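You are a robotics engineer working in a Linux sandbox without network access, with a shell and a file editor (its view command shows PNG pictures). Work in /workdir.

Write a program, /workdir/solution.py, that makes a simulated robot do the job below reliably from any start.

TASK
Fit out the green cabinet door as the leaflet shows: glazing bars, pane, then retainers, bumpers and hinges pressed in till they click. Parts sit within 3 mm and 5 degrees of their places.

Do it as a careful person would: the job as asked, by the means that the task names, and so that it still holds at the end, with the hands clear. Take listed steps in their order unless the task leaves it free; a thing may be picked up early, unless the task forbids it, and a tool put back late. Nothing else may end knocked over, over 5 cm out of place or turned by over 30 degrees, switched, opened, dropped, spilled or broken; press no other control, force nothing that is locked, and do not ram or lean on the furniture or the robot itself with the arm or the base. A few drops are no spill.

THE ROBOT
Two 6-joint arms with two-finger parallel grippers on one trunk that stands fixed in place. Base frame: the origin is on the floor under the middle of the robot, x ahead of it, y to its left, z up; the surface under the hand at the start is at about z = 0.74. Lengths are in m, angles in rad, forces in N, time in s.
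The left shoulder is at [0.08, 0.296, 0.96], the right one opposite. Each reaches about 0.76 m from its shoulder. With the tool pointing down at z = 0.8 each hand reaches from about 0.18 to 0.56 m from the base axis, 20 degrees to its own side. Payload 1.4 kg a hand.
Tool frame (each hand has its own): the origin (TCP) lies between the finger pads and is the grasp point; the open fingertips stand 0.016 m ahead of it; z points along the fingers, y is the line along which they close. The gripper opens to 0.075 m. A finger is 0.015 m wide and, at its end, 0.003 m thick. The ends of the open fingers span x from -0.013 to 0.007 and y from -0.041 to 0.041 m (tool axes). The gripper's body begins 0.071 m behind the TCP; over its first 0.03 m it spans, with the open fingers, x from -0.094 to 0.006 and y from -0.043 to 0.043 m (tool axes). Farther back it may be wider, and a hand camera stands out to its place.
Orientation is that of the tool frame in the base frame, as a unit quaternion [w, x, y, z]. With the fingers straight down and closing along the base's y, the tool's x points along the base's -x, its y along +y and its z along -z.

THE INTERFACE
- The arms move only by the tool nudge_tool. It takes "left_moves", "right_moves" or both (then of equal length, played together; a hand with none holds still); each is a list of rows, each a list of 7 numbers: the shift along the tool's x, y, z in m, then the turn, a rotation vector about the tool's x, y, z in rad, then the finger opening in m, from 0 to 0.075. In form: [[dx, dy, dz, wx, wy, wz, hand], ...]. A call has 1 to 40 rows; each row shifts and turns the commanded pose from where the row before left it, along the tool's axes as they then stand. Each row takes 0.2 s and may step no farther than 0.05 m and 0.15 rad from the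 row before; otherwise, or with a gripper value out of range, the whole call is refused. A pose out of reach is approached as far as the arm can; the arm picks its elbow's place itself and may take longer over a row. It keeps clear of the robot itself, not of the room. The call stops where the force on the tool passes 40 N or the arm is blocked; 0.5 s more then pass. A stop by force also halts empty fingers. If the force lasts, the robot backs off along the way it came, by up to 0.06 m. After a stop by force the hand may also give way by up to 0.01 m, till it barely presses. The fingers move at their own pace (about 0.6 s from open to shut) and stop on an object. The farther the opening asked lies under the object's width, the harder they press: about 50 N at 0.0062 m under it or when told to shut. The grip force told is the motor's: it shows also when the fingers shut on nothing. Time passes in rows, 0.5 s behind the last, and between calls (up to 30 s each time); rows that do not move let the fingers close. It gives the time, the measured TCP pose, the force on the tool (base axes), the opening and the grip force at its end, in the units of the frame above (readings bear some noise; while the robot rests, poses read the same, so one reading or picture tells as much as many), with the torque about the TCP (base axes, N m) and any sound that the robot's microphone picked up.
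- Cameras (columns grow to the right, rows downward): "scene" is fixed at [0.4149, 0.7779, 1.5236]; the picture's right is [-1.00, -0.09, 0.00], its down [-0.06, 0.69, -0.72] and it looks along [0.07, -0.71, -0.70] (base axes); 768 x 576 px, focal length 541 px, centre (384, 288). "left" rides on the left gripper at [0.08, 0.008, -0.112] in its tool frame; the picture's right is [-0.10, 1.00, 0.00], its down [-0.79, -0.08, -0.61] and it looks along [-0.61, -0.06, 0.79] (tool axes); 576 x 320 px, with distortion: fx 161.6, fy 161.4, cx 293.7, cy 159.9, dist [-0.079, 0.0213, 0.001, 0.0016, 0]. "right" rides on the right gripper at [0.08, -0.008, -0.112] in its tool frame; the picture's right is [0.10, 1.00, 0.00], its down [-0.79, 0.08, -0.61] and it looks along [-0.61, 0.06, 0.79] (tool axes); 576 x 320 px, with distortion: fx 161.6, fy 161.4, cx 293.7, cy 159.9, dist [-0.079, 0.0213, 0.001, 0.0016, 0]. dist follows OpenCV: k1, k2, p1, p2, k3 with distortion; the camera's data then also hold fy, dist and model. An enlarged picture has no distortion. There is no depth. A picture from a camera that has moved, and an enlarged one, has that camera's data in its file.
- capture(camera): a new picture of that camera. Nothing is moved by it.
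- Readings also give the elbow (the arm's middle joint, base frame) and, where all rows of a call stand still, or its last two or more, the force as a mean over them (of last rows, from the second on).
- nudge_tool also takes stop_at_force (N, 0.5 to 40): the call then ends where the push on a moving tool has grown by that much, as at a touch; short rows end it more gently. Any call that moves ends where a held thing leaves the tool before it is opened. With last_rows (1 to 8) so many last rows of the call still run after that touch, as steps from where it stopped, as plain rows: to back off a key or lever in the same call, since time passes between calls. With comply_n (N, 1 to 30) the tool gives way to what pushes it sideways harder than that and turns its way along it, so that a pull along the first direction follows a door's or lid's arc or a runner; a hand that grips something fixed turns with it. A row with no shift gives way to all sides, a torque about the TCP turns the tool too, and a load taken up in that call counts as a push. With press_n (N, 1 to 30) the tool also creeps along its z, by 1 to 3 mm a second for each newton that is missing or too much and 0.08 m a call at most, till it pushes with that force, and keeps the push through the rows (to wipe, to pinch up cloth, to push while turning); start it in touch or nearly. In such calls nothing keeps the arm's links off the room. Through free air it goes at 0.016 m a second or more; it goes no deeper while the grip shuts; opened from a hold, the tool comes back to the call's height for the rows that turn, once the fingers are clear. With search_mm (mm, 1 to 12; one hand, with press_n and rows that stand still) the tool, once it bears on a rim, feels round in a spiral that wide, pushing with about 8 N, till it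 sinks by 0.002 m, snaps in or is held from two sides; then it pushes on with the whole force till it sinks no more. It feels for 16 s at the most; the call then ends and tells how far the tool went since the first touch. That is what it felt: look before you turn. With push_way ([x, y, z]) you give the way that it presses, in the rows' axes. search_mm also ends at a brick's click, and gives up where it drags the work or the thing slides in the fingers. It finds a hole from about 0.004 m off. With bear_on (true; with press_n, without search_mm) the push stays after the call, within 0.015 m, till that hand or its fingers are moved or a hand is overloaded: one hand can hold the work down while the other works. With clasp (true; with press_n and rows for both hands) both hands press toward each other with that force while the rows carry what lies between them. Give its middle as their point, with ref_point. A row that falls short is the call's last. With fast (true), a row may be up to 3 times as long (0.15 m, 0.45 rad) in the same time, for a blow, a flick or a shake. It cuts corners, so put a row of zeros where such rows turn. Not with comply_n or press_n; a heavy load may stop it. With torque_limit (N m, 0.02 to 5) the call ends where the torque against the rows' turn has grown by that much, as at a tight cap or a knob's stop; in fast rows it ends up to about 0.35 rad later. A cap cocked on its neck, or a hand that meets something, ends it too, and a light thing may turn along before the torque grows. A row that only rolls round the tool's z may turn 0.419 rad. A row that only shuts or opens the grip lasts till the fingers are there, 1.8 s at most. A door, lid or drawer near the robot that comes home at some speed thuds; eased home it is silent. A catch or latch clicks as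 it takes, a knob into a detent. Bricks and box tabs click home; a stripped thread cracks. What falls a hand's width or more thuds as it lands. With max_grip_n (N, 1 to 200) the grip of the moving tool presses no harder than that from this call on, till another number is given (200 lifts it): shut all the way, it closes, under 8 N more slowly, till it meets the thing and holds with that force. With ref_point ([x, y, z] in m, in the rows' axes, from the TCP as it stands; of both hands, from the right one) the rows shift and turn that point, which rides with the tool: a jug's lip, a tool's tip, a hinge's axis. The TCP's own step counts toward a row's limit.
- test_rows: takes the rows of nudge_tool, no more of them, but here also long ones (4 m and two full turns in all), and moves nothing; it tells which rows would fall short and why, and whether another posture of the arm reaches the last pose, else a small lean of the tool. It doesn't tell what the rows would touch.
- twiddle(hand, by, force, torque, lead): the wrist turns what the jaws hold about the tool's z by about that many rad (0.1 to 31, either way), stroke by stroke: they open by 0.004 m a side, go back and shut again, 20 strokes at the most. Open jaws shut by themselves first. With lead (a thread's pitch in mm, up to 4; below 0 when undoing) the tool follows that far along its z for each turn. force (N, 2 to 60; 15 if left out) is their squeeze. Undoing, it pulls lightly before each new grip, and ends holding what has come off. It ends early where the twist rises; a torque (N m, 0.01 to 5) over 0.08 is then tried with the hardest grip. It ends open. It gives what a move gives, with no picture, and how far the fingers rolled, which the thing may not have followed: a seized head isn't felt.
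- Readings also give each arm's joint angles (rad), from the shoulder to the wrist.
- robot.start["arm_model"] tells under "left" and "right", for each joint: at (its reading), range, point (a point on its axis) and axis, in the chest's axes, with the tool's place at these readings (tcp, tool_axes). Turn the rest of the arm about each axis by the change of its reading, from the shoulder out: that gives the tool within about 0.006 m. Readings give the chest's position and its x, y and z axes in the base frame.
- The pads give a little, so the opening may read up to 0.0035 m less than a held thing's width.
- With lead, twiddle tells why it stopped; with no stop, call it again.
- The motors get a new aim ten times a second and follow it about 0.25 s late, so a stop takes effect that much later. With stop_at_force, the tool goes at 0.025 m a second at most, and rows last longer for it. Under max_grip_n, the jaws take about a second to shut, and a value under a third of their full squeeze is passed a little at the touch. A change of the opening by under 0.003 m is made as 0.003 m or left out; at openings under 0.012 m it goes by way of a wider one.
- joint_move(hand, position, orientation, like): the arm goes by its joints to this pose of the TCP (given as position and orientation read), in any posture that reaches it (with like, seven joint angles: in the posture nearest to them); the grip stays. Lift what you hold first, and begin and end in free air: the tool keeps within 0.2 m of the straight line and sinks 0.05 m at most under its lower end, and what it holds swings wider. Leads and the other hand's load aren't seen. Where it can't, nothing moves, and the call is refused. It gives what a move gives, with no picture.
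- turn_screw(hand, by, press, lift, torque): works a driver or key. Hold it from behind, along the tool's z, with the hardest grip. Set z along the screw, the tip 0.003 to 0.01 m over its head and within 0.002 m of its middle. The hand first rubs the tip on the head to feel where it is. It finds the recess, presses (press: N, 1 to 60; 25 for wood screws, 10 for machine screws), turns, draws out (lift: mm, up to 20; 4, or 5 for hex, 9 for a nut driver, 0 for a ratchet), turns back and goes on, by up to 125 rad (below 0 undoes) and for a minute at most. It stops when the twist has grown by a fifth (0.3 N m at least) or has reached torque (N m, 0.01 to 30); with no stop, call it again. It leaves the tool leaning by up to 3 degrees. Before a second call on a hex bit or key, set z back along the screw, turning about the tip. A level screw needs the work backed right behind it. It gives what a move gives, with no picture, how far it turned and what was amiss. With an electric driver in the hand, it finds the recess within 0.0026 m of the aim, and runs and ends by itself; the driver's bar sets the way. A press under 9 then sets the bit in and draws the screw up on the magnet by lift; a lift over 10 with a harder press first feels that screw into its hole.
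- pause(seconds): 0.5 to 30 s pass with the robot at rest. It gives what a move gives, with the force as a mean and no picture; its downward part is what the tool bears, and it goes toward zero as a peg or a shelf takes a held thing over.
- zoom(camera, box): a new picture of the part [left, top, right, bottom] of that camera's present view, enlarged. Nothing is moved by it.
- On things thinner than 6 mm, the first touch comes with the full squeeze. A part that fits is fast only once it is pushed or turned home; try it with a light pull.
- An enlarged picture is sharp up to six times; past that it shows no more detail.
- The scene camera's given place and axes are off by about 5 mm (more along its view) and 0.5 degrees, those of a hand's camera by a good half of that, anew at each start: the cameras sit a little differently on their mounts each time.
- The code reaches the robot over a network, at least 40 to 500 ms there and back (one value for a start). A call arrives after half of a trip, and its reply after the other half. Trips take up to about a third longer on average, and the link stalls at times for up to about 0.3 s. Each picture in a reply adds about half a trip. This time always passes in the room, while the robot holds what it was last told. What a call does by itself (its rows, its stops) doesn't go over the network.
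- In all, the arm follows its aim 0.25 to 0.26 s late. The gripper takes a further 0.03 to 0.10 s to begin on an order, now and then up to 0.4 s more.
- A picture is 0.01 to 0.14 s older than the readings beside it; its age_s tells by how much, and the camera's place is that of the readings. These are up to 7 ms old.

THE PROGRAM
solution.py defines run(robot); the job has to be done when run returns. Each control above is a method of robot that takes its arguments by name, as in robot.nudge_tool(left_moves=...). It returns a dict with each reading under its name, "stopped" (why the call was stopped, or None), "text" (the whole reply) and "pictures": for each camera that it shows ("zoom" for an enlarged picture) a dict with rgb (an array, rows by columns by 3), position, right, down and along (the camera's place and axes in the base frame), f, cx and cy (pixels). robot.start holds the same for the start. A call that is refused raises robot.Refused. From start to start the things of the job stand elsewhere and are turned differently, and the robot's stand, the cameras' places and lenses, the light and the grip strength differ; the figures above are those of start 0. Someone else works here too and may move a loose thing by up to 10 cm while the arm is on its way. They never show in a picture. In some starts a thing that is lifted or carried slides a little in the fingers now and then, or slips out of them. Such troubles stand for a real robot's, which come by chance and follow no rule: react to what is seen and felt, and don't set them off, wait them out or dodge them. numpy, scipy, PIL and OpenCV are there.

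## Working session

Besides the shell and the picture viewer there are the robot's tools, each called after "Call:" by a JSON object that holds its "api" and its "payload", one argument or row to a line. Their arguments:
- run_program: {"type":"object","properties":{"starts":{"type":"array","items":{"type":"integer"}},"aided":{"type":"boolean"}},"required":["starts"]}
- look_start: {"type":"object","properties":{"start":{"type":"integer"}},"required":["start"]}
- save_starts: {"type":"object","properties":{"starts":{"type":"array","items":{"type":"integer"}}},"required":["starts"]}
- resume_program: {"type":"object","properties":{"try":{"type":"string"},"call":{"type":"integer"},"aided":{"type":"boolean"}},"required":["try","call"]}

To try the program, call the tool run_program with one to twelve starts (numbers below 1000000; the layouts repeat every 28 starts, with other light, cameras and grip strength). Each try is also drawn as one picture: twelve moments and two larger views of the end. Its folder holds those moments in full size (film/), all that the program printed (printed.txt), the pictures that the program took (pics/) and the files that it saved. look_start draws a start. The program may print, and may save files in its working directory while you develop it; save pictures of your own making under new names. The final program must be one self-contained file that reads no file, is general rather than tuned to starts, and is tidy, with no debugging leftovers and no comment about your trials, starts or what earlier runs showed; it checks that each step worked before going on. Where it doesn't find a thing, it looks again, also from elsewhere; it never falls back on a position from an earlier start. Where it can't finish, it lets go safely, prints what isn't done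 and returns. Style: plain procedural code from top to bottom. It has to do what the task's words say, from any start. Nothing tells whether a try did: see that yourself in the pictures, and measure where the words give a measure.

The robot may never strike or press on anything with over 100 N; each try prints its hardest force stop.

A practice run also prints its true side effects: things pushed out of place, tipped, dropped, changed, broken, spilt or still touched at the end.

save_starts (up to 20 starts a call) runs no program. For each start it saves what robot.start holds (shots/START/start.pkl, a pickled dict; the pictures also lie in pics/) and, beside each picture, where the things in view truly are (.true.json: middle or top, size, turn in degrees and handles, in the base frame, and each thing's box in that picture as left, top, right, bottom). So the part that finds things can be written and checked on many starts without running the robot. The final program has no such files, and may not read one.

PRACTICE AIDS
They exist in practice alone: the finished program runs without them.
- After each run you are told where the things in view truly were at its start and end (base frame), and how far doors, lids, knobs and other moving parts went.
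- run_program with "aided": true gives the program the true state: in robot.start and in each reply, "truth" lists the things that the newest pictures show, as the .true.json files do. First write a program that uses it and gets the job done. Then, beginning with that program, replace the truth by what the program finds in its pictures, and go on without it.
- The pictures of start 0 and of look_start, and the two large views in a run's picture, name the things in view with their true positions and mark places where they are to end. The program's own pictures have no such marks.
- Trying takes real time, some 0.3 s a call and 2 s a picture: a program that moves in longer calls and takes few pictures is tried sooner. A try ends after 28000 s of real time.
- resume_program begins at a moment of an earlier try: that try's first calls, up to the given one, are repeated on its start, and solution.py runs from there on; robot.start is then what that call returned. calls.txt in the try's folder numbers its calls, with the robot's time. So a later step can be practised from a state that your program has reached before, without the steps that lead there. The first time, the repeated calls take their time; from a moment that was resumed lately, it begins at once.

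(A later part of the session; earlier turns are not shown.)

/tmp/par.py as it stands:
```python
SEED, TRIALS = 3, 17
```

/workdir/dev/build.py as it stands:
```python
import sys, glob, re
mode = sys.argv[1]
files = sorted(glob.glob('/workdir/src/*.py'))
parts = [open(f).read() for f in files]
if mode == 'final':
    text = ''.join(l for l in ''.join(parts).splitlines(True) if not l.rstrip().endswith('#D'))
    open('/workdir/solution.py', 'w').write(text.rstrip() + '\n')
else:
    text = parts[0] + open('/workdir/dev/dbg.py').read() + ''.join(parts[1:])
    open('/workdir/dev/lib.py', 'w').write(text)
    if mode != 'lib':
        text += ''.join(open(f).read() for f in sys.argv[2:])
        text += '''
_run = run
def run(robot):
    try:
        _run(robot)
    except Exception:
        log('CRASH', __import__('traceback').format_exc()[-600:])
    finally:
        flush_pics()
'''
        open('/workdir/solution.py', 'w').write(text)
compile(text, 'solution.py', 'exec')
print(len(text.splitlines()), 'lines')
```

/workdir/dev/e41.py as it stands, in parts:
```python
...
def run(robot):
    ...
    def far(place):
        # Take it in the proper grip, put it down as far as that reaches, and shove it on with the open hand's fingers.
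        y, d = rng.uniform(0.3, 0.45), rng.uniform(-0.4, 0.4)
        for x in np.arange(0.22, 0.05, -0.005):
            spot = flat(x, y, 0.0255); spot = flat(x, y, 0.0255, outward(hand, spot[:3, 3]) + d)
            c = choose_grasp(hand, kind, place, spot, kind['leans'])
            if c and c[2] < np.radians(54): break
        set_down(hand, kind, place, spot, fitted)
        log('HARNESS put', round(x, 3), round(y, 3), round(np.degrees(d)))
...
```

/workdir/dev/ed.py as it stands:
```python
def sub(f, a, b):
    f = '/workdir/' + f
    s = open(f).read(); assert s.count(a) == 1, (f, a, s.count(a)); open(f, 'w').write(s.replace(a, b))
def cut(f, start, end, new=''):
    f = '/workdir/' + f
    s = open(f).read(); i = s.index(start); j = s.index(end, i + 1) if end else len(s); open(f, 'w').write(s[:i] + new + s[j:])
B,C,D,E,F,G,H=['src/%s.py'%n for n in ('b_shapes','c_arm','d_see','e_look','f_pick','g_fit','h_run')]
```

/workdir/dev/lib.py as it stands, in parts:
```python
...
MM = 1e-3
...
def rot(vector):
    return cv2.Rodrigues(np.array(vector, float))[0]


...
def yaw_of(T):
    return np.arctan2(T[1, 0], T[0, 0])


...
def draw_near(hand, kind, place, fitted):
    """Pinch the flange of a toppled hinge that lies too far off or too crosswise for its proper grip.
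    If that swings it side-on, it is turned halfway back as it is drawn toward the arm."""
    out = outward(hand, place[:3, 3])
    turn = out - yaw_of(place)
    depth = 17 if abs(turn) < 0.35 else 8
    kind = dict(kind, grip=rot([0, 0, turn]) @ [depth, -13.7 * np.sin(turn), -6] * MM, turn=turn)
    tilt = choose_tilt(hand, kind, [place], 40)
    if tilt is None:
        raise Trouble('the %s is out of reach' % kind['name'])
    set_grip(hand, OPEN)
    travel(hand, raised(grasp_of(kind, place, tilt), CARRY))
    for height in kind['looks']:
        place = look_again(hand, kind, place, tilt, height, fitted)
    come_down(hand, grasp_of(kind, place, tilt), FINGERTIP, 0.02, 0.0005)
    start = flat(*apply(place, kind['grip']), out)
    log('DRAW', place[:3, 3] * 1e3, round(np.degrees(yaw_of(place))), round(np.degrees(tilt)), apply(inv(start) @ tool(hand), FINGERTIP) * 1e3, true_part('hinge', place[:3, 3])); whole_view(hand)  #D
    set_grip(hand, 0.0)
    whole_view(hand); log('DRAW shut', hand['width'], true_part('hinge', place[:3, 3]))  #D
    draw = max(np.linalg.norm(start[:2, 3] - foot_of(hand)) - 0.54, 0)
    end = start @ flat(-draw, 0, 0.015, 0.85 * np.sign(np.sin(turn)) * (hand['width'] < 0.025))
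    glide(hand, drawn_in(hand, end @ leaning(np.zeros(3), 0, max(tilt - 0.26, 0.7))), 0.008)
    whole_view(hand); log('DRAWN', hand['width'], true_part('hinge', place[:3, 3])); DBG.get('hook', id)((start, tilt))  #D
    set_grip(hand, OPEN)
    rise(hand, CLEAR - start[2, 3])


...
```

```bash
cd /workdir; grep  "FOUND\|DRAW\|HARNESS\|TROUBLE\|CRASH\|miss" runs/082_start156/log.txt | cut -c1-220
```

```text
649/1007s FOUND [210.7 385.7] -24 true [215.6 386.7] -35 False
662/1033s DRAW [217.1 389. 25.2] -35 56 [-2.2 -0.4 -5.8] 248 364 17 y-125 t94
665/1035s DRAW shut 0.0125 239 342 20 y168 t88
667/1041s DRAWN 0.0125 97 365 22 y-133 t88
675/1052s FOUND [67.5 387.7] -44 true [66.6 384.4] -42 True
690/1086s  grasp miss [0.1 -0.1 -0.1]
711/1117s HARNESS put 0.185 0.313 -12
720/1129s FOUND [185.1 313. ] -15 true [188. 309.9] -16 True
733/1152s DRAW [188.2 311. 26.1] -16 52 [2.3 -0.5 2.9] 226 299 17 y-106 t94
736/1154s DRAW shut 0.0635 226 297 17 y-106 t94
738/1160s DRAWN 0.0635 81 309 24 y-104 t104
746/1170s FOUND [44.6 319.5] -15 true [46.8 317.2] -15 True
761/1204s  grasp miss [0.8 0.4 0.2]
781/1234s HARNESS put 0.185 0.42 4
790/1247s FOUND [185.9 419.2] 12 true [187.1 418.1] 10 True
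803/1270s DRAW [187.8 420.1 26.5] 10 53 [0.7 0.4 2.7] 226 425 17 y-80 t94
806/1272s DRAW shut 0.0648 226 425 17 y-80 t94
808/1277s DRAWN 0.0648 79 409 25 y-78 t106
816/1288s FOUND [43.8 408. ] 12 true [44.4 402.8] 12 True
833/1321s  grasp miss [0.6 0.7 -0.2]
852/1350s HARNESS put 0.19 0.314 -3
861/1362s FOUND [191.3 316.7] -7 true [192.9 312.5] -8 True
872/1382s DRAW [194.2 315.7 25.9] -8 53 [0.7 -0.4 1.1] 232 307 17 y-98 t94
875/1385s DRAW shut 0.065 233 306 17 y-98 t94
877/1390s DRAWN 0.065 82 317 25 y-96 t106
885/1400s FOUND [46.4 324.9] -6 true [46.8 320.8] -7 True
902/1437s  grasp miss [-0.9 0.2 -0.5]
923/1469s HARNESS put 0.185 0.372 -16
932/1481s FOUND [181.1 371.9] -14 true [183.7 369.6] -14 True
945/1504s DRAW [183.5 371.5 28. ] -14 51 [0. 1.6 0.1] 222 360 17 y-104 t94
948/1506s DRAW shut 0.0 255 338 17 y179 t93
950/1511s DRAWN 0.0 253 337 17 y179 t94
957/1522s FOUND [256.8 376.6] -98 true [253.7 376.5] -91 False
957/1522s TROUBLE the toppled hinge is out of reach ['253 337 17 y179 t94']
961/1531s FOUND [259.4 382.2] -99 true [253.7 376.5] -91 False
961/1531s TROUBLE the toppled hinge is out of reach ['253 337 17 y179 t94']
965/1540s FOUND [258.1 378.6] -98 true [253.7 376.5] -91 False
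965/1540s TROUBLE the toppled hinge is out of reach ['253 337 17 y179 t94']
969/1549s FOUND [258.4 377.1] -99 true [253.7 376.5] -91 False
969/1549s TROUBLE the toppled hinge is out of reach ['253 337 17 y179 t94']
973/1558s FOUND [259.8 378.9] -99 true [253.7 376.5] -91 False
973/1558s TROUBLE the toppled hinge is out of reach ['253 337 17 y179 t94']
977/1567s FOUND [259. 380.8] -99 true [253.7 376.5] -91 False
977/1567s TROUBLE the toppled hinge is out of reach ['253 337 17 y179 t94']
981/1576s FOUND [259.1 376.9] -98 true [253.7 376.5] -91 False
981/1576s TROUBLE the toppled hinge is out of reach ['253 337 17 y179 t94']
985/1585s FOUND [258.6 377.8] -98 true [253.7 376.5] -91 False
985/1585s TROUBLE the toppled hinge is out of reach ['253 337 17 y179 t94']
```

```bash
cd /workdir; PYTHONPATH=dev python3 - <<'E'
from ed import *
sub(H, """    \"\"\"Pinch the flange of a toppled hinge that lies too far off or too crosswise for its proper grip.
    If that swings it side-on, it is turned halfway back as it is drawn toward the arm.\"\"\"
""", """    \"\"\"Draw a far toppled hinge toward the arm by its flange. If it lies crosswise, only the flange's near end can
    be pinched; that swings it side-on, so it is turned halfway back on the way.\"\"\"
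""")
sub(H, """    turn = out - yaw_of(place)
    depth = 17 if abs(turn) < 0.35 else 8
    kind = dict(kind, grip=rot([0, 0, turn]) @ [depth, -13.7 * np.sin(turn), -6] * MM, turn=turn)
""", """    turn = out - yaw_of(place) if abs(out - yaw_of(place)) > 0.4 else 0
    kind = dict(kind, grip=rot([0, 0, turn]) @ [8 if turn else 17, -13.7 * np.sin(turn), -6] * MM, turn=turn)
""")
sub(H, " * (hand['width'] < 0.025))", ")")
E
sed -i "s/rng.uniform(-0.4, 0.4)/rng.uniform(-0.6, 0.5)/" dev/e41.py
echo "SEED, TRIALS = 4, 17" > /tmp/par.py; python3 dev/build.py dev /tmp/par.py dev/e41.py
```

```text
1785 lines
```

Call:
{"api": "resume_program", "payload": {
  "try": "077_start156",
  "call": 645,
  "aided": true
}}

```text
start 156: the program ran to its end; ended at 1988 s after 576 calls; force stops 0; side effects: none; picture: runs/083_start156/film.png
truly, at the start (base frame, m): long glazing bar middle [0.534, 0.185, 0.746], turned -6.0 degrees; short glazing bar middle [0.496, 0.246, 0.746], turned -81.0 degrees; short glazing bar middle [0.478, 0.299, 0.746], turned -93.0 degrees; clear pane middle [0.588, -0.392, 0.757], turned -17.0 degrees; glass retainer middle [0.371, 0.402, 0.758], turned -63.0 degrees; glass retainer middle [0.417, 0.425, 0.758], turned -63.0 degrees; glass retainer middle [0.464, 0.448, 0.758], turned -63.0 degrees; glass retainer middle [0.392, 0.359, 0.758], turned -63.0 degrees; stem bumper middle [0.439, 0.382, 0.757], turned -63.0 degrees; stem bumper middle [0.485, 0.405, 0.757], turned -63.0 degrees; cup hinge middle [0.732, 0.331, 0.78], turned -96.0 degrees; fittings block middle [0.428, 0.403, 0.748], turned -63.0 degrees; green door frame middle [0.535, -0.05, 0.751], turned -90.0 degrees
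truly, at the end (base frame, m): long glazing bar middle [0.534, -0.051, 0.751], turned -90.0 degrees; short glazing bar middle [0.534, -0.009, 0.751], turned -90.0 degrees; short glazing bar middle [0.534, -0.092, 0.751], turned -90.0 degrees; clear pane middle [0.534, -0.051, 0.774], turned 90.0 degrees; glass retainer middle [0.535, -0.187, 0.765], turned -128.0 degrees; glass retainer middle [0.534, 0.087, 0.765], turned -108.0 degrees; glass retainer middle [0.448, -0.05, 0.765], turned -125.0 degrees; glass retainer middle [0.622, -0.05, 0.765], turned -105.0 degrees; stem bumper middle [0.43, -0.205, 0.763], turned -127.0 degrees; stem bumper middle [0.429, 0.105, 0.763], turned -105.0 degrees; cup hinge middle [0.642, -0.16, 0.79], turned -90.0 degrees; cup hinge middle [0.756, 0.394, 0.757], turned -93.0 degrees; fittings block middle [0.425, 0.403, 0.748], turned -63.0 degrees; leaflet middle [0.831, -0.029, 0.873], turned -92.0 degrees
```

```bash
cd /workdir; grep  "FOUND\|DRAW\|HARNESS\|TROUBLE\|CRASH\|miss" runs/083_start156/log.txt | cut -c1-220
```

```text
651/1010s FOUND [216.2 390.1] -35 true [215.6 386.7] -35 False
664/1036s DRAW [217. 391. 26.] -36 58 [-3.9 0.9 -0.4] 248 364 17 y-125 t94
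667/1038s DRAW shut 0.0127 237 349 20 y-180 t88
669/1043s DRAWN 0.0127 89 363 22 y-131 t89
677/1054s FOUND [53.3 382.8] -40 true [55.2 379.9] -41 True
691/1082s  grasp miss [-0.4 -1. 0.1]
711/1112s HARNESS put 0.185 0.441 -2
718/1121s FOUND [188.4 443.5] 6 true [187.7 439.9] 6 True
731/1145s DRAW [187. 441.3 26. ] 6 54 [1.8 -0.1 2.6] 227 444 17 y-84 t93
734/1147s DRAW shut 0.0665 227 444 17 y-85 t93
736/1152s DRAWN 0.0665 80 425 25 y-85 t104
744/1163s FOUND [41.2 423.6] 7 true [41.8 422.2] 7 True
758/1208s  grasp miss [-0.3 0.1 -1.3]
779/1241s HARNESS put 0.165 0.446 -29
786/1250s FOUND [170. 451.] -24 true [169.1 447.2] -21 True
799/1273s DRAW [169.7 451.2 25.2] -22 48 [1.8 0.5 3.3] 206 433 17 y-111 t94
802/1275s DRAW shut 0.0115 178 409 19 y-170 t89
804/1280s DRAWN 0.0115 76 393 19 y-122 t89
812/1291s FOUND [49.7 426.6] -35 true [48.3 420.1] -34 True
828/1323s  grasp miss [0.1 0.2 1.5]
845/1348s HARNESS put 0.185 0.391 -11
854/1361s FOUND [186.9 388.4] -7 true [188.9 384.5] -8 True
867/1384s DRAW [189.6 388. 25.8] -8 53 [-0.9 0.7 -1.5] 228 379 17 y-98 t94
870/1386s DRAW shut 0.0653 229 380 17 y-99 t94
872/1391s DRAWN 0.0653 82 375 25 y-87 t106
880/1402s FOUND [46.3 376.7] 2 true [47.5 373.6] 2 True
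896/1446s  grasp miss [1.6 0.9 1.4]
917/1478s HARNESS put 0.175 0.42 -23
924/1488s FOUND [174.9 420. ] -17 true [176.7 416.9] -19 True
934/1506s DRAW [176.5 419. 25. ] -19 48 [2.5 0.4 4.9] 214 404 17 y-109 t94
937/1508s DRAW shut 0.0592 214 404 17 y-110 t94
938/1511s TROUBLE a part slipped out of the left hand ['133 369 21 y-149 t86']
947/1524s FOUND [111.3 403.1] -58 true [114.9 402.5] -61 False
957/1544s DRAW [111.5 403.6 27. ] -62 40 [0.1 0.1 0.9] 134 368 18 y-151 t91
960/1546s DRAW shut 0.0127 125 359 19 y-179 t90
962/1550s DRAWN 0.0127 85 365 27 y-127 t90
970/1561s FOUND [61.3 387.5] -35 true [62.6 383.7] -35 True
987/1596s  grasp miss [-0.7 1.9 -0.4]
1008/1626s HARNESS put 0.185 0.431 0
1017/1639s FOUND [189.8 433.4] 6 true [190.7 429.9] 6 True
1030/1663s DRAW [191.1 433.1 25.5] 6 54 [3. 0.1 4.8] 230 434 17 y-84 t94
1033/1665s DRAW shut 0.065 230 435 17 y-84 t94
1035/1670s DRAWN 0.065 79 416 25 y-83 t106
1043/1681s FOUND [44.1 416.2] 7 true [44.8 411.2] 7 True
1059/1715s  grasp miss [-0.4 0.2 -0.6]
1080/1746s HARNESS put 0.185 0.435 -4
1089/1759s FOUND [187.3 438. ] 3 true [189.5 435.6] 2 True
1102/1782s DRAW [189.5 438.4 26.3] 3 54 [0. -0.2 -0.2] 229 437 17 y-88 t94
1105/1784s DRAW shut 0.065 229 438 17 y-89 t94
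1107/1789s DRAWN 0.065 80 418 26 y-84 t107
1115/1800s FOUND [44.7 415. ] 5 true [45.7 414.6] 5 True
1130/1834s  grasp miss [-1.2 -0.2 -0.8]
1151/1866s HARNESS put 0.185 0.365 15
1158/1876s FOUND [188.8 370.1] 17 true [190.4 362.8] 18 True
1171/1899s DRAW [191.5 365.8 26.1] 18 54 [3.5 0.2 4. ] 228 375 17 y-72 t94
1174/1901s DRAW shut 0.0653 229 374 17 y-71 t93
1176/1906s DRAWN 0.0653 82 368 25 y-88 t106
1184/1917s FOUND [46.3 368.6] 2 true [47.6 366.9] 3 True
1200/1957s  grasp miss [-0.3 -0. -0.7]
1221/1988s HARNESS put 0.18 0.448 -11
```

```bash
cd /workdir; cp -r src dev/src_083; python3 dev/build.py dev; cat dev/sum.sh
```

```text
1751 lines
#!/bin/bash
# usage: sum.sh RUN [pattern]
for d in $(ls -d /workdir/runs/$(printf %03d $1)_* | sort -V); do echo "== $(basename $d) $(tail -1 $d/log.txt | cut -d' ' -f1)"; grep "${2:-DONE\|TROUBLE\|AGAIN\|CRASH\|SLID\|Error\|!! [^N]}" $d/log.txt | cut -c1-${3:-130}; done
```

Call:
{"api": "run_program", "payload": {
  "starts": [158,159,160,161,162,163,164,165,166,167,168,169],
  "aided": true
}}

```text
start 158: the program ran to its end; ended at 923 s after 663 calls; force stops 0; side effects: none; picture: runs/084_start158/film.png
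truly, at the start (base frame, m): long glazing bar middle [0.48, 0.181, 0.746], turned 4.0 degrees; short glazing bar middle [0.465, 0.231, 0.746], turned -94.0 degrees; short glazing bar middle [0.439, 0.272, 0.746], turned -87.0 degrees; clear pane middle [0.596, -0.376, 0.757], turned 21.0 degrees; glass retainer middle [0.426, 0.412, 0.758], turned -104.0 degrees; glass retainer middle [0.476, 0.4, 0.758], turned -104.0 degrees; glass retainer middle [0.527, 0.388, 0.758], turned -104.0 degrees; glass retainer middle [0.414, 0.366, 0.758], turned -104.0 degrees; stem bumper middle [0.465, 0.353, 0.757], turned -104.0 degrees; stem bumper middle [0.515, 0.341, 0.757], turned -104.0 degrees; cup hinge middle [0.61, 0.251, 0.78], turned -86.0 degrees; cup hinge middle [0.689, 0.256, 0.78], turned -100.0 degrees; green door frame middle [0.535, -0.05, 0.751], turned -90.0 degrees; fittings block middle [0.471, 0.377, 0.748], turned -104.0 degrees
truly, at the end (base frame, m): long glazing bar middle [0.534, -0.049, 0.751], turned -90.0 degrees; short glazing bar middle [0.534, -0.09, 0.751], turned -90.0 degrees; short glazing bar middle [0.534, -0.008, 0.751], turned -90.0 degrees; clear pane middle [0.534, -0.05, 0.774], turned 90.0 degrees; glass retainer middle [0.621, -0.049, 0.765], turned -153.0 degrees; glass retainer middle [0.534, 0.088, 0.765], turned -142.0 degrees; glass retainer middle [0.447, -0.049, 0.765], turned -155.0 degrees; glass retainer middle [0.534, -0.186, 0.765], turned -163.0 degrees; stem bumper middle [0.429, -0.204, 0.763], turned -166.0 degrees; stem bumper middle [0.429, 0.106, 0.763], turned -138.0 degrees; cup hinge middle [0.641, -0.159, 0.79], turned -91.0 degrees; cup hinge middle [0.641, 0.061, 0.79], turned -90.0 degrees;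 fittings block middle [0.465, 0.377, 0.748], turned -104.0 degrees

start 159: the program ran to its end; ended at 1058 s after 624 calls; force stops 0; side effects: none; picture: runs/084_start159/film.png
truly, at the start (base frame, m): long glazing bar middle [0.455, 0.178, 0.746], turned 5.0 degrees; short glazing bar middle [0.424, 0.249, 0.746], turned -82.0 degrees; short glazing bar middle [0.495, 0.289, 0.746], turned -90.0 degrees; clear pane middle [0.452, -0.371, 0.757], turned -23.0 degrees; glass retainer middle [0.351, 0.432, 0.758], turned -106.0 degrees; glass retainer middle [0.401, 0.418, 0.758], turned -106.0 degrees; glass retainer middle [0.451, 0.404, 0.758], turned -106.0 degrees; glass retainer middle [0.338, 0.386, 0.758], turned -106.0 degrees; stem bumper middle [0.388, 0.372, 0.757], turned -106.0 degrees; stem bumper middle [0.439, 0.358, 0.757], turned -106.0 degrees; cup hinge middle [0.695, 0.285, 0.78], turned -120.0 degrees; cup hinge middle [0.6, 0.349, 0.78], turned -66.0 degrees; green door frame middle [0.535, -0.05, 0.751], turned -90.0 degrees; fittings block middle [0.395, 0.395, 0.748], turned -106.0 degrees
truly, at the end (base frame, m): long glazing bar middle [0.534, -0.049, 0.751], turned -90.0 degrees; short glazing bar middle [0.534, -0.008, 0.751], turned -90.0 degrees; short glazing bar middle [0.534, -0.09, 0.751], turned -90.0 degrees; clear pane middle [0.535, -0.05, 0.774], turned 90.0 degrees; glass retainer middle [0.621, -0.049, 0.765], turned -169.0 degrees; glass retainer middle [0.534, 0.087, 0.765], turned -150.0 degrees; glass retainer middle [0.447, -0.05, 0.765], turned -164.0 degrees; glass retainer middle [0.534, -0.187, 0.765], turned 175.0 degrees; stem bumper middle [0.429, -0.205, 0.763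], turned -168.0 degrees; stem bumper middle [0.429, 0.105, 0.763], turned -144.0 degrees; cup hinge middle [0.642, 0.061, 0.79], turned -90.0 degrees; cup hinge middle [0.642, -0.159, 0.79], turned -90.0 degrees; fittings block middle [0.39, 0.396, 0.748], turned -106.0 degrees

start 160: the program ran to its end; ended at 822 s after 591 calls; force stops 0; side effects: none; picture: runs/084_start160/film.png
truly, at the start (base frame, m): long glazing bar middle [0.485, 0.186, 0.746], turned -4.0 degrees; short glazing bar middle [0.479, 0.241, 0.746], turned -93.0 degrees; short glazing bar middle [0.406, 0.28, 0.746], turned -87.0 degrees; clear pane middle [0.458, -0.389, 0.757], turned -28.0 degrees; glass retainer middle [0.43, 0.437, 0.758], turned -92.0 degrees; glass retainer middle [0.482, 0.435, 0.758], turned -92.0 degrees; glass retainer middle [0.534, 0.433, 0.758], turned -92.0 degrees; glass retainer middle [0.429, 0.389, 0.758], turned -92.0 degrees; stem bumper middle [0.481, 0.387, 0.757], turned -92.0 degrees; stem bumper middle [0.533, 0.385, 0.757], turned -92.0 degrees; cup hinge middle [0.701, 0.282, 0.78], turned -114.0 degrees; cup hinge middle [0.635, 0.391, 0.78], turned -108.0 degrees; green door frame middle [0.535, -0.05, 0.751], turned -90.0 degrees; fittings block middle [0.482, 0.411, 0.748], turned -92.0 degrees
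truly, at the end (base frame, m): long glazing bar middle [0.535, -0.05, 0.751], turned -90.0 degrees; short glazing bar middle [0.534, -0.009, 0.751], turned -90.0 degrees; short glazing bar middle [0.535, -0.091, 0.751], turned -90.0 degrees; clear pane middle [0.534, -0.051, 0.774], turned 90.0 degrees; glass retainer middle [0.621, -0.05, 0.765], turned -145.0 degrees; glass retainer middle [0.534, 0.087, 0.765], turned -135.0 degrees; glass retainer middle [0.447, -0.05, 0.765], turned -148.0 degrees; glass retainer middle [0.534, -0.187, 0.765], turned -151.0 degrees; stem bumper middle [0.429, -0.205, 0.763], turned -155.0 degrees; stem bumper middle [0.429, 0.105, 0.763], turned -129.0 degrees; cup hinge middle [0.642, 0.06, 0.79], turned -90.0 degrees; cup hinge middle [0.642, -0.16, 0.79], turned -90.0 degrees; fittings block middle [0.474, 0.408, 0.748], turned -92.0 degrees
Trying again: the short bar is no longer where it was.

start 161: the program ran to its end; ended at 961 s after 665 calls; force stops 0; side effects: none; picture: runs/084_start161/film.png
truly, at the start (base frame, m): long glazing bar middle [0.496, 0.193, 0.746], turned -1.0 degrees; short glazing bar middle [0.413, 0.248, 0.746], turned -94.0 degrees; short glazing bar middle [0.495, 0.289, 0.746], turned -90.0 degrees; clear pane middle [0.485, -0.387, 0.757], turned 27.0 degrees; glass retainer middle [0.372, 0.427, 0.758], turned -110.0 degrees; glass retainer middle [0.421, 0.409, 0.758], turned -110.0 degrees; glass retainer middle [0.47, 0.391, 0.758], turned -110.0 degrees; glass retainer middle [0.356, 0.382, 0.758], turned -110.0 degrees; stem bumper middle [0.404, 0.364, 0.757], turned -110.0 degrees; stem bumper middle [0.453, 0.346, 0.757], turned -110.0 degrees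; cup hinge middle [0.633, 0.271, 0.78], turned -85.0 degrees; cup hinge middle [0.72, 0.375, 0.78], turned -120.0 degrees; green door frame middle [0.535, -0.05, 0.751], turned -90.0 degrees; fittings block middle [0.413, 0.386, 0.748], turned -110.0 degrees
truly, at the end (base frame, m): long glazing bar middle [0.534, -0.05, 0.751], turned -90.0 degrees; short glazing bar middle [0.534, -0.008, 0.751], turned -90.0 degrees; short glazing bar middle [0.534, -0.09, 0.751], turned -90.0 degrees; clear pane middle [0.535, -0.05, 0.774], turned 90.0 degrees; glass retainer middle [0.621, -0.049, 0.765], turned -165.0 degrees; glass retainer middle [0.534, 0.088, 0.765], turned -157.0 degrees; glass retainer middle [0.447, -0.049, 0.765], turned -164.0 degrees; glass retainer middle [0.534, -0.186, 0.765], turned -171.0 degrees; stem bumper middle [0.429, -0.204, 0.763], turned -173.0 degrees; stem bumper middle [0.429, 0.106, 0.763], turned -145.0 degrees; cup hinge middle [0.641, -0.159, 0.79], turned -90.0 degrees; cup hinge middle [0.641, 0.061, 0.79], turned -90.0 degrees; fittings block middle [0.413, 0.386, 0.748], turned -110.0 degrees
Trying again: the short bar is no longer where it was.

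start 162: the program ran to its end; ended at 938 s after 661 calls; force stops 0; side effects: none; picture: runs/084_start162/film.png
truly, at the start (base frame, m): long glazing bar middle [0.495, 0.191, 0.746], turned -2.0 degrees; short glazing bar middle [0.559, 0.243, 0.746], turned -99.0 degrees; short glazing bar middle [0.507, 0.308, 0.746], turned -93.0 degrees; clear pane middle [0.425, -0.371, 0.757], turned 9.0 degrees; glass retainer middle [0.433, 0.41, 0.758], turned -81.0 degrees; glass retainer middle [0.484, 0.418, 0.758], turned -81.0 degrees; glass retainer middle [0.535, 0.427, 0.758], turned -81.0 degrees; glass retainer middle [0.441, 0.362, 0.758], turned -81.0 degrees; stem bumper middle [0.492, 0.371, 0.757], turned -81.0 degrees; stem bumper middle [0.543, 0.38, 0.757], turned -81.0 degrees; cup hinge middle [0.707, 0.169, 0.78], turned -100.0 degrees; cup hinge middle [0.647, 0.351, 0.78], turned -56.0 degrees; green door frame middle [0.535, -0.05, 0.751], turned -90.0 degrees; fittings block middle [0.488, 0.395, 0.748], turned -81.0 degrees
truly, at the end (base frame, m): long glazing bar middle [0.534, -0.05, 0.751], turned -90.0 degrees; short glazing bar middle [0.534, -0.009, 0.751], turned -90.0 degrees; short glazing bar middle [0.534, -0.091, 0.751], turned -90.0 degrees; clear pane middle [0.534, -0.051, 0.774], turned 90.0 degrees; glass retainer middle [0.621, -0.05, 0.765], turned -128.0 degrees; glass retainer middle [0.534, 0.087, 0.765], turned -118.0 degrees; glass retainer middle [0.447, -0.05, 0.765], turned -135.0 degrees; glass retainer middle [0.534, -0.187, 0.765], turned -134.0 degrees; stem bumper middle [0.429, -0.205, 0.763], turned -139.0 degrees; stem bumper middle [0.429, 0.105, 0.763], turned -114.0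 degrees; cup hinge middle [0.642, 0.06, 0.79], turned -90.0 degrees; cup hinge middle [0.642, -0.16, 0.79], turned -90.0 degrees; fittings block middle [0.485, 0.393, 0.748], turned -80.0 degrees

start 163: the program ran to its end; ended at 832 s after 632 calls; force stops 0; side effects: none; picture: runs/084_start163/film.png
truly, at the start (base frame, m): long glazing bar middle [0.434, 0.185, 0.746], turned 0.0 degrees; short glazing bar middle [0.583, 0.231, 0.746], turned -82.0 degrees; short glazing bar middle [0.411, 0.248, 0.746], turned -111.0 degrees; clear pane middle [0.438, -0.397, 0.757], turned -5.0 degrees; glass retainer middle [0.467, 0.456, 0.758], turned -123.0 degrees; glass retainer middle [0.51, 0.428, 0.758], turned -123.0 degrees; glass retainer middle [0.554, 0.4, 0.758], turned -123.0 degrees; glass retainer middle [0.441, 0.416, 0.758], turned -123.0 degrees; stem bumper middle [0.484, 0.388, 0.757], turned -123.0 degrees; stem bumper middle [0.528, 0.359, 0.757], turned -123.0 degrees; cup hinge middle [0.707, 0.241, 0.78], turned -96.0 degrees; cup hinge middle [0.697, 0.336, 0.78], turned -91.0 degrees; green door frame middle [0.535, -0.05, 0.751], turned -90.0 degrees; fittings block middle [0.497, 0.408, 0.748], turned -123.0 degrees
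truly, at the end (base frame, m): long glazing bar middle [0.536, -0.051, 0.751], turned -90.0 degrees; short glazing bar middle [0.535, -0.009, 0.751], turned -90.0 degrees; short glazing bar middle [0.536, -0.092, 0.751], turned -90.0 degrees; clear pane middle [0.536, -0.051, 0.774], turned 90.0 degrees; glass retainer middle [0.623, -0.05, 0.765], turned -179.0 degrees; glass retainer middle [0.536, 0.087, 0.765], turned -160.0 degrees; glass retainer middle [0.449, -0.05, 0.765], turned -176.0 degrees; glass retainer middle [0.536, -0.187, 0.765], turned 172.0 degrees; stem bumper middle [0.431, -0.205, 0.763], turned 171.0 degrees; stem bumper middle [0.431, 0.105, 0.763], turned -158.0 degrees; cup hinge middle [0.643, 0.06, 0.79], turned -90.0 degrees; cup hinge middle [0.643, -0.16, 0.79], turned -90.0 degrees; fittings block middle [0.489, 0.407, 0.748], turned -123.0 degrees

start 164: the program ran to its end; ended at 896 s after 673 calls; force stops 0; side effects: none; picture: runs/084_start164/film.png
truly, at the start (base frame, m): long glazing bar middle [0.474, 0.202, 0.746], turned 2.0 degrees; short glazing bar middle [0.461, 0.257, 0.746], turned -88.0 degrees; short glazing bar middle [0.495, 0.289, 0.746], turned -90.0 degrees; clear pane middle [0.455, -0.368, 0.757], turned 19.0 degrees; glass retainer middle [0.403, 0.393, 0.758], turned -79.0 degrees; glass retainer middle [0.454, 0.402, 0.758], turned -79.0 degrees; glass retainer middle [0.505, 0.412, 0.758], turned -79.0 degrees; glass retainer middle [0.412, 0.346, 0.758], turned -79.0 degrees; stem bumper middle [0.463, 0.355, 0.757], turned -79.0 degrees; stem bumper middle [0.514, 0.365, 0.757], turned -79.0 degrees; cup hinge middle [0.646, 0.26, 0.78], turned -104.0 degrees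; cup hinge middle [0.725, 0.263, 0.78], turned -126.0 degrees; green door frame middle [0.535, -0.05, 0.751], turned -90.0 degrees; fittings block middle [0.458, 0.379, 0.748], turned -79.0 degrees
truly, at the end (base frame, m): long glazing bar middle [0.535, -0.05, 0.751], turned -90.0 degrees; short glazing bar middle [0.535, -0.009, 0.751], turned -90.0 degrees; short glazing bar middle [0.535, -0.091, 0.751], turned -90.0 degrees; clear pane middle [0.534, -0.05, 0.774], turned 90.0 degrees; glass retainer middle [0.622, -0.05, 0.765], turned -127.0 degrees; glass retainer middle [0.534, 0.087, 0.765], turned -115.0 degrees; glass retainer middle [0.448, -0.05, 0.765], turned -134.0 degrees; glass retainer middle [0.535, -0.187, 0.765], turned -131.0 degrees; stem bumper middle [0.43, -0.205, 0.763], turned -138.0 degrees; stem bumper middle [0.429, 0.105, 0.763], turned -111.0 degrees; cup hinge middle [0.642, -0.16, 0.79], turned -90.0 degrees; cup hinge middle [0.642, 0.06, 0.79], turned -89.0 degrees; fittings block middle [0.455, 0.378, 0.748], turned -80.0 degrees

start 165: the program ran to its end; ended at 851 s after 648 calls; force stops 0; side effects: none; picture: runs/084_start165/film.png
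truly, at the start (base frame, m): long glazing bar middle [0.546, 0.177, 0.746], turned 2.0 degrees; short glazing bar middle [0.468, 0.218, 0.746], turned -85.0 degrees; short glazing bar middle [0.602, 0.291, 0.746], turned -92.0 degrees; clear pane middle [0.546, -0.391, 0.757], turned 17.0 degrees; glass retainer middle [0.349, 0.419, 0.758], turned -101.0 degrees; glass retainer middle [0.4, 0.409, 0.758], turned -101.0 degrees; glass retainer middle [0.451, 0.399, 0.758], turned -101.0 degrees; glass retainer middle [0.34, 0.372, 0.758], turned -101.0 degrees; stem bumper middle [0.391, 0.362, 0.757], turned -101.0 degrees; stem bumper middle [0.442, 0.352, 0.757], turned -101.0 degrees; cup hinge middle [0.732, 0.146, 0.78], turned -75.0 degrees; cup hinge middle [0.557, 0.384, 0.78], turned -111.0 degrees; green door frame middle [0.535, -0.05, 0.751], turned -90.0 degrees; fittings block middle [0.396, 0.385, 0.748], turned -101.0 degrees
truly, at the end (base frame, m): long glazing bar middle [0.535, -0.05, 0.751], turned -90.0 degrees; short glazing bar middle [0.535, -0.091, 0.751], turned -90.0 degrees; short glazing bar middle [0.534, -0.009, 0.751], turned -90.0 degrees; clear pane middle [0.535, -0.05, 0.774], turned 90.0 degrees; glass retainer middle [0.621, -0.05, 0.765], turned -160.0 degrees; glass retainer middle [0.535, 0.087, 0.765], turned -141.0 degrees; glass retainer middle [0.447, -0.05, 0.765], turned -160.0 degrees; glass retainer middle [0.534, -0.187, 0.765], turned -178.0 degrees; stem bumper middle [0.429, -0.205, 0.763], turned -167.0 degrees; stem bumper middle [0.43, 0.105, 0.763], turned -138.0 degrees; cup hinge middle [0.642, 0.06, 0.79], turned -90.0 degrees; cup hinge middle [0.642, -0.16, 0.79], turned -90.0 degrees; fittings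 block middle [0.392, 0.385, 0.748], turned -101.0 degrees

start 166: the program ran to its end; ended at 1093 s after 658 calls; force stops 0; side effects: none; picture: runs/084_start166/film.png
truly, at the start (base frame, m): long glazing bar middle [0.493, 0.176, 0.746], turned 0.0 degrees; short glazing bar middle [0.462, 0.258, 0.746], turned -90.0 degrees; short glazing bar middle [0.468, 0.302, 0.746], turned -88.0 degrees; clear pane middle [0.474, -0.369, 0.757], turned 3.0 degrees; glass retainer middle [0.459, 0.454, 0.758], turned -112.0 degrees; glass retainer middle [0.507, 0.434, 0.758], turned -112.0 degrees; glass retainer middle [0.555, 0.415, 0.758], turned -112.0 degrees; glass retainer middle [0.441, 0.409, 0.758], turned -112.0 degrees; stem bumper middle [0.489, 0.39, 0.757], turned -112.0 degrees; stem bumper middle [0.537, 0.37, 0.757], turned -112.0 degrees; cup hinge middle [0.661, 0.258, 0.78], turned -77.0 degrees; cup hinge middle [0.706, 0.376, 0.78], turned -70.0 degrees; green door frame middle [0.535, -0.05, 0.751], turned -90.0 degrees; fittings block middle [0.498, 0.412, 0.748], turned -112.0 degrees
truly, at the end (base frame, m): long glazing bar middle [0.535, -0.051, 0.751], turned -90.0 degrees; short glazing bar middle [0.535, -0.01, 0.751], turned -90.0 degrees; short glazing bar middle [0.535, -0.092, 0.751], turned -90.0 degrees; clear pane middle [0.535, -0.05, 0.774], turned 90.0 degrees; glass retainer middle [0.622, -0.05, 0.765], turned -171.0 degrees; glass retainer middle [0.535, 0.087, 0.765], turned -155.0 degrees; glass retainer middle [0.448, -0.051, 0.765], turned -168.0 degrees; glass retainer middle [0.535, -0.187, 0.765], turned -178.0 degrees; stem bumper middle [0.43, -0.206, 0.763], turned -178.0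 degrees; stem bumper middle [0.43, 0.104, 0.763], turned -147.0 degrees; cup hinge middle [0.642, -0.16, 0.79], turned -89.0 degrees; cup hinge middle [0.642, 0.06, 0.79], turned -90.0 degrees; fittings block middle [0.487, 0.41, 0.748], turned -113.0 degrees
Trying again: a part slipped out of the right hand.

start 167: the program ran to its end; ended at 971 s after 620 calls; force stops 0; side effects: none; picture: runs/084_start167/film.png
truly, at the start (base frame, m): long glazing bar middle [0.56, 0.193, 0.746], turned 1.0 degrees; short glazing bar middle [0.435, 0.234, 0.746], turned -88.0 degrees; short glazing bar middle [0.542, 0.283, 0.746], turned -92.0 degrees; clear pane middle [0.415, -0.364, 0.757], turned 10.0 degrees; glass retainer middle [0.365, 0.422, 0.758], turned -105.0 degrees; glass retainer middle [0.415, 0.408, 0.758], turned -105.0 degrees; glass retainer middle [0.465, 0.395, 0.758], turned -105.0 degrees; glass retainer middle [0.352, 0.376, 0.758], turned -105.0 degrees; stem bumper middle [0.402, 0.362, 0.757], turned -105.0 degrees; stem bumper middle [0.453, 0.348, 0.757], turned -105.0 degrees; cup hinge middle [0.735, 0.262, 0.78], turned -118.0 degrees; cup hinge middle [0.687, 0.371, 0.78], turned -60.0 degrees; fittings block middle [0.409, 0.385, 0.748], turned -105.0 degrees; green door frame middle [0.535, -0.05, 0.751], turned -90.0 degrees
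truly, at the end (base frame, m): long glazing bar middle [0.535, -0.05, 0.751], turned -90.0 degrees; short glazing bar middle [0.535, -0.009, 0.751], turned -90.0 degrees; short glazing bar middle [0.534, -0.091, 0.751], turned -90.0 degrees; clear pane middle [0.535, -0.05, 0.774], turned 90.0 degrees; glass retainer middle [0.621, -0.049, 0.765], turned -159.0 degrees; glass retainer middle [0.534, 0.087, 0.765], turned -140.0 degrees; glass retainer middle [0.447, -0.05, 0.765], turned -165.0 degrees; glass retainer middle [0.534, -0.187, 0.765], turned -166.0 degrees; stem bumper middle [0.429, -0.205, 0.763], turned -170.0 degrees; stem bumper middle [0.429, 0.105, 0.763], turned -145.0 degrees; cup hinge middle [0.642, 0.061, 0.79], turned -90.0 degrees; cup hinge middle [0.642, -0.159, 0.79], turned -90.0 degrees; fittings block middle [0.408, 0.388, 0.748], turned -106.0 degrees

start 168: the program ran to its end; ended at 889 s after 605 calls; force stops 0; side effects: none; picture: runs/084_start168/film.png
truly, at the start (base frame, m): long glazing bar middle [0.542, 0.179, 0.746], turned -3.0 degrees; short glazing bar middle [0.529, 0.218, 0.746], turned -91.0 degrees; short glazing bar middle [0.45, 0.289, 0.746], turned -86.0 degrees; clear pane middle [0.542, -0.392, 0.757], turned -24.0 degrees; glass retainer middle [0.396, 0.443, 0.758], turned -108.0 degrees; glass retainer middle [0.445, 0.426, 0.758], turned -108.0 degrees; glass retainer middle [0.495, 0.41, 0.758], turned -108.0 degrees; glass retainer middle [0.381, 0.397, 0.758], turned -108.0 degrees; stem bumper middle [0.43, 0.381, 0.757], turned -108.0 degrees; stem bumper middle [0.48, 0.364, 0.757], turned -108.0 degrees; cup hinge middle [0.655, 0.258, 0.78], turned -116.0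 degrees; cup hinge middle [0.592, 0.398, 0.78], turned -95.0 degrees; fittings block middle [0.438, 0.404, 0.748], turned -108.0 degrees; green door frame middle [0.535, -0.05, 0.751], turned -90.0 degrees
truly, at the end (base frame, m): long glazing bar middle [0.535, -0.049, 0.751], turned -90.0 degrees; short glazing bar middle [0.535, -0.008, 0.751], turned -90.0 degrees; short glazing bar middle [0.534, -0.09, 0.751], turned -90.0 degrees; clear pane middle [0.535, -0.049, 0.774], turned 90.0 degrees; glass retainer middle [0.621, -0.049, 0.765], turned -167.0 degrees; glass retainer middle [0.534, 0.088, 0.765], turned -152.0 degrees; glass retainer middle [0.447, -0.049, 0.765], turned -166.0 degrees; glass retainer middle [0.534, -0.186, 0.765], turned -170.0 degrees; stem bumper middle [0.429, -0.204, 0.763], turned -175.0 degrees; cup hinge middle [0.642, 0.061, 0.79], turned -90.0 degrees; cup hinge middle [0.642, -0.159, 0.79], turned -90.0 degrees; fittings block middle [0.436, 0.404, 0.748], turned -110.0 degrees

start 169: the program ran to its end; ended at 944 s after 686 calls; force stops 0; side effects: none; picture: runs/084_start169/film.png
truly, at the start (base frame, m): long glazing bar middle [0.5, 0.211, 0.746], turned 0.0 degrees; short glazing bar middle [0.496, 0.253, 0.746], turned -88.0 degrees; short glazing bar middle [0.49, 0.169, 0.746], turned -93.0 degrees; clear pane middle [0.656, -0.392, 0.757], turned -19.0 degrees; glass retainer middle [0.373, 0.402, 0.758], turned -86.0 degrees; glass retainer middle [0.425, 0.406, 0.758], turned -86.0 degrees; glass retainer middle [0.477, 0.41, 0.758], turned -86.0 degrees; glass retainer middle [0.376, 0.354, 0.758], turned -86.0 degrees; stem bumper middle [0.428, 0.358, 0.757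], turned -86.0 degrees; stem bumper middle [0.48, 0.362, 0.757], turned -86.0 degrees; cup hinge middle [0.713, 0.276, 0.78], turned -88.0 degrees; cup hinge middle [0.638, 0.318, 0.78], turned -63.0 degrees; fittings block middle [0.426, 0.382, 0.748], turned -86.0 degrees; green door frame middle [0.535, -0.05, 0.751], turned -90.0 degrees
truly, at the end (base frame, m): long glazing bar middle [0.535, -0.051, 0.751], turned -90.0 degrees; short glazing bar middle [0.535, -0.01, 0.751], turned -90.0 degrees; short glazing bar middle [0.535, -0.092, 0.751], turned -90.0 degrees; clear pane middle [0.534, -0.051, 0.774], turned 90.0 degrees; glass retainer middle [0.622, -0.05, 0.765], turned -138.0 degrees; glass retainer middle [0.535, 0.086, 0.765], turned -129.0 degrees; glass retainer middle [0.448, -0.051, 0.765], turned -145.0 degrees; glass retainer middle [0.535, -0.188, 0.765], turned -144.0 degrees; stem bumper middle [0.43, -0.206, 0.763], turned -151.0 degrees; cup hinge middle [0.642, 0.06, 0.79], turned -90.0 degrees; cup hinge middle [0.642, -0.16, 0.79], turned -90.0 degrees; fittings block middle [0.423, 0.381, 0.748], turned -86.0 degrees
Trying again: a part slipped out of the left hand.
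```

```bash
cd /workdir; dev/sum.sh 84 "TROUBLE\|AGAIN\|SLID\|CRASH\|where" 200; grep -c "heard: snap" runs/084_*/log.txt; grep -h " press " runs/084_*/log.txt | awk '{print $3}' | sort -n | uniq -c
```

```text
== 084_start158 661/918s
193/257s AGAIN
== 084_start159 622/1052s
== 084_start160 591/822s
109/150s TROUBLE the short bar is no longer where it was ['0 0 11 y-90 t0', '-127 261 6 y-94 t0', '-129 330 6 y-87 t0']
109/150s  where look_again < take_hold < pick < put_in < fit_part [array([155.2, 394.9, 2296.3, -190.3, 1627. , 122.8]), array([-435.9, 79.6, 1679.4, 1285. , 1557.6, 25.8])]
363/500s SLID retainer [1.7 -0.2 -1. 16.4 -2.3 0. ]
402/554s SLID retainer [1. -0.7 2.7 -19.3 -29.7 -0.1]
== 084_start161 663/955s
116/167s TROUBLE the short bar is no longer where it was ['0 0 11 y-90 t0', '-122 298 6 y-94 t0', '-69 332 6 y-90 t0']
116/167s  where look_again < take_hold < pick < put_in < fit_part [array([46.9, 446.1, 2253.5, -202.1, 1597. , -18.9]), array([-436.5, 82.3, 1668. , 1218.5, 1574.3, 8.7])]
566/812s SLID hinge [2.7 0.4 -5.1 1.4 -24.3 -1.3]
== 084_start162 659/932s
== 084_start163 630/826s
== 084_start164 671/890s
640/850s SLID hinge [7.8 0.3 -27.6 0.7 -26.3 0.5]
== 084_start165 646/845s
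== 084_start166 656/1086s
219/346s SLID short bar [-1.7 -0.4 -0.4 -0. 24.8 -5.2]
275/434s TROUBLE a part slipped out of the right hand ['-69 -317 17 y3 t0']
275/434s  where play < follow < glide < pick < put_in < fit_part [array([-436. , 78.4, 1649.2, 1166.5, 1546.6, -33.3]), array([-217.8, 324.9, 2015.8, 219.5, 1381.9, -188.1])]
440/724s SLID retainer [0.7 -0.1 2.4 13.5 -8.1 0. ]
599/987s SLID hinge [2. 0.2 -2.4 -0.2 -20.1 2.3]
== 084_start167 618/965s
== 084_start168 603/884s
394/574s SLID retainer [0.7 -0.3 2. 3.8 -21. -0. ]
589/861s SLID hinge [-0.8 -0.3 0.1 0.5 18.5 -1.7]
== 084_start169 684/938s
592/810s AGAIN
596/813s SLID hinge [1.1 0.4 -5.2 5.3 -12.9 -1.8]
630/864s TROUBLE a part slipped out of the left hand ['172 329 40 y-88 t0', '107 -111 50 y-90 t0']
630/864s  where play < follow < glide < pick < put_in < fit_part [array([44.9, 1032.8, 791. , 488.9, 1628.4, 67.8]), array([-427.1, 77.3, 1656.9, 1241.2, 1589.8, 53.8])]
660/906s SLID hinge [2.2 0.9 -28.4 8. -13.7 -6. ]
runs/084_start158/log.txt:8
runs/084_start159/log.txt:8
runs/084_start160/log.txt:8
runs/084_start161/log.txt:8
runs/084_start162/log.txt:8
runs/084_start163/log.txt:8
runs/084_start164/log.txt:8
runs/084_start165/log.txt:8
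runs/084_start166/log.txt:8
runs/084_start167/log.txt:8
runs/084_start168/log.txt:8
runs/084_start169/log.txt:8
     96 16
     74 23
     28 30
      7 37
```

View /workdir/runs/084_start169/film.png

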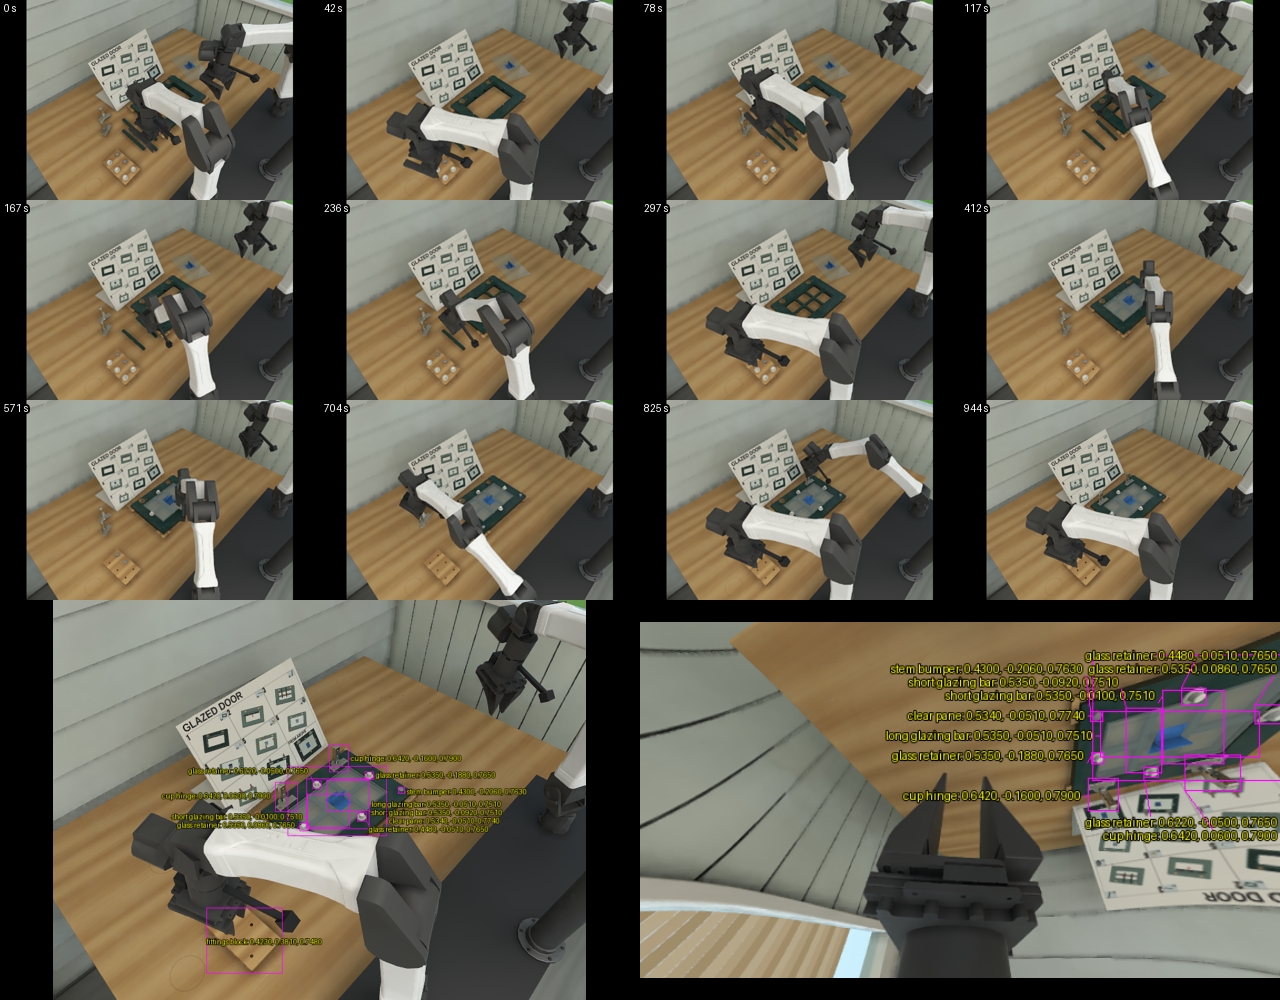

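```bash
cd /workdir; python3 dev/build.py final; awk 'length>120{print FILENAME": "FNR": "length}' solution.py; grep -n "#D\|DBG\|log(\|pickle\|open(\|truth\|true_part\|checkpoint" solution.py | grep -v "np.log("; python3 -m pyflakes solution.py 2>&1 | head; python3 - <<'E'
import ast, re, builtins
src = open('/workdir/solution.py').read(); tree = ast.parse(src)
top = [n.name for n in tree.body if isinstance(n, (ast.FunctionDef, ast.ClassDef))]
for n in tree.body:
    if isinstance(n, ast.Assign):
        top += [t.id for tt in n.targets for t in ast.walk(tt) if isinstance(t, ast.Name)]
loads = [n.id for n in ast.walk(tree) if isinstance(n, ast.Name) and isinstance(n.ctx, ast.Load)]
print('unused top:', [t for t in top if t not in loads])
for f in [n for n in tree.body if isinstance(n, ast.FunctionDef)]:
    st = {n.id for n in ast.walk(f) if isinstance(n, ast.Name) and isinstance(n.ctx, ast.Store)} | {a.arg for n in ast.walk(f) if isinstance(n, (ast.FunctionDef, ast.Lambda)) for a in n.args.args}
    ld = {n.id for n in ast.walk(f) if isinstance(n, ast.Name) and isinstance(n.ctx, ast.Load)}
    inner = {n.name for n in ast.walk(f) if isinstance(n, ast.FunctionDef)} | {n.name for n in ast.walk(f) if isinstance(n, ast.ExceptHandler)}
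    un = st - ld - {'_'}
    und = ld - st - set(top) - inner - set(dir(builtins)) - {'np', 'cv2', 'Rotation', 'ConvexHull'}
    if un or und: print(f.name, 'unused', un, 'undefined', und)
keys = set(re.findall(r"(\w+)=", src))
E
grep -n "#" solution.py | grep -v "^.*# ------" | cut -c1-170
```

```text
1624 lines
python3.13: No module named pyflakes
unused top: ['run']
101:# How each surface looks beside the table top: the coolness of its hue, its log brightness and their spreads.
135:# The door's frame is the frame of all places: its origin lies on the table under the door's middle,
136:# x points to the hinge side and y along the door.
163:BAR = (-6.85, 6.85)  # what shows of a bar's width between its bevels
173:# A hinge that has toppled lies on the rim of its cup and the tip of its arm; its x runs through the flange's middle.
197:DEAD_BAND = np.array([4.5, 14.5, 9.5, 10.5, 9.5, 8.5]) * 1e-3  # rad that an aim leads its joint before friction gives
198:BACKLASH = np.array([3.3, 0, 0, 0, 1.3, 1.3]) * 1e-3  # rad, each way
199:STIFFNESS = np.array([80.0, 80, 80, 10, 10, 10])  # N m a rad
202:BENT = 0.66  # rad of elbow to plan for: a straight arm trips the force stop
203:FINGERTIP = np.array([6, 0, 15.5]) * MM  # the fingers' lowest corner when the tool leans
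204:# What the readings get wrong: the base's pose, joint offsets, joint scales, sag and the tool's place.
542:                # A painted side that is seen at a glancing angle mirrors what lies behind it.
929:CARRY = 0.1   # how high a part is lifted
930:CLEAR = 0.16  # the height of the fingertips at which an empty hand may travel
998:        # A bar has the door's colour, so only its stretches that lie clear of the door can give it away.
1287:        # The bar now lies level on the long one: shake it in its play till their laps meet.
1293:        # The short bars come down tipped, which shifts their laps outward: leave this bar on the far side of its play.
1341:        # A soft arm that bears hard for long counts as blocked, so the harder pulses are the quicker ones.
1387:        # One finger of a rolled hand lies under the part, and has to be drawn out lengthwise.
1413:STAGE = flat(-0.105, 0.07, TOP * MM)  # a spot on the door's near rail that both hands reach
1414:ASIDE = flat(-0.185, 0, 0, -np.pi / 2)  # a spot on the table before the door, where a bar can be gripped anew
1415:RAIL = flat(-0.105, 0.147, TOP * MM, -0.12)  # a spot on the end rail, where a bar juts out and can be rolled
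1416:NEAR = flat(-0.165, 0.305, 0.0255, -np.pi / 2)  # a spot so near the left arm that its fingers can point backward
```

```bash
cd /workdir; cp solution.py dev/final_085.py; md5sum solution.py
```

```text
13f5bd657532befed850d102947cdaec  solution.py
```

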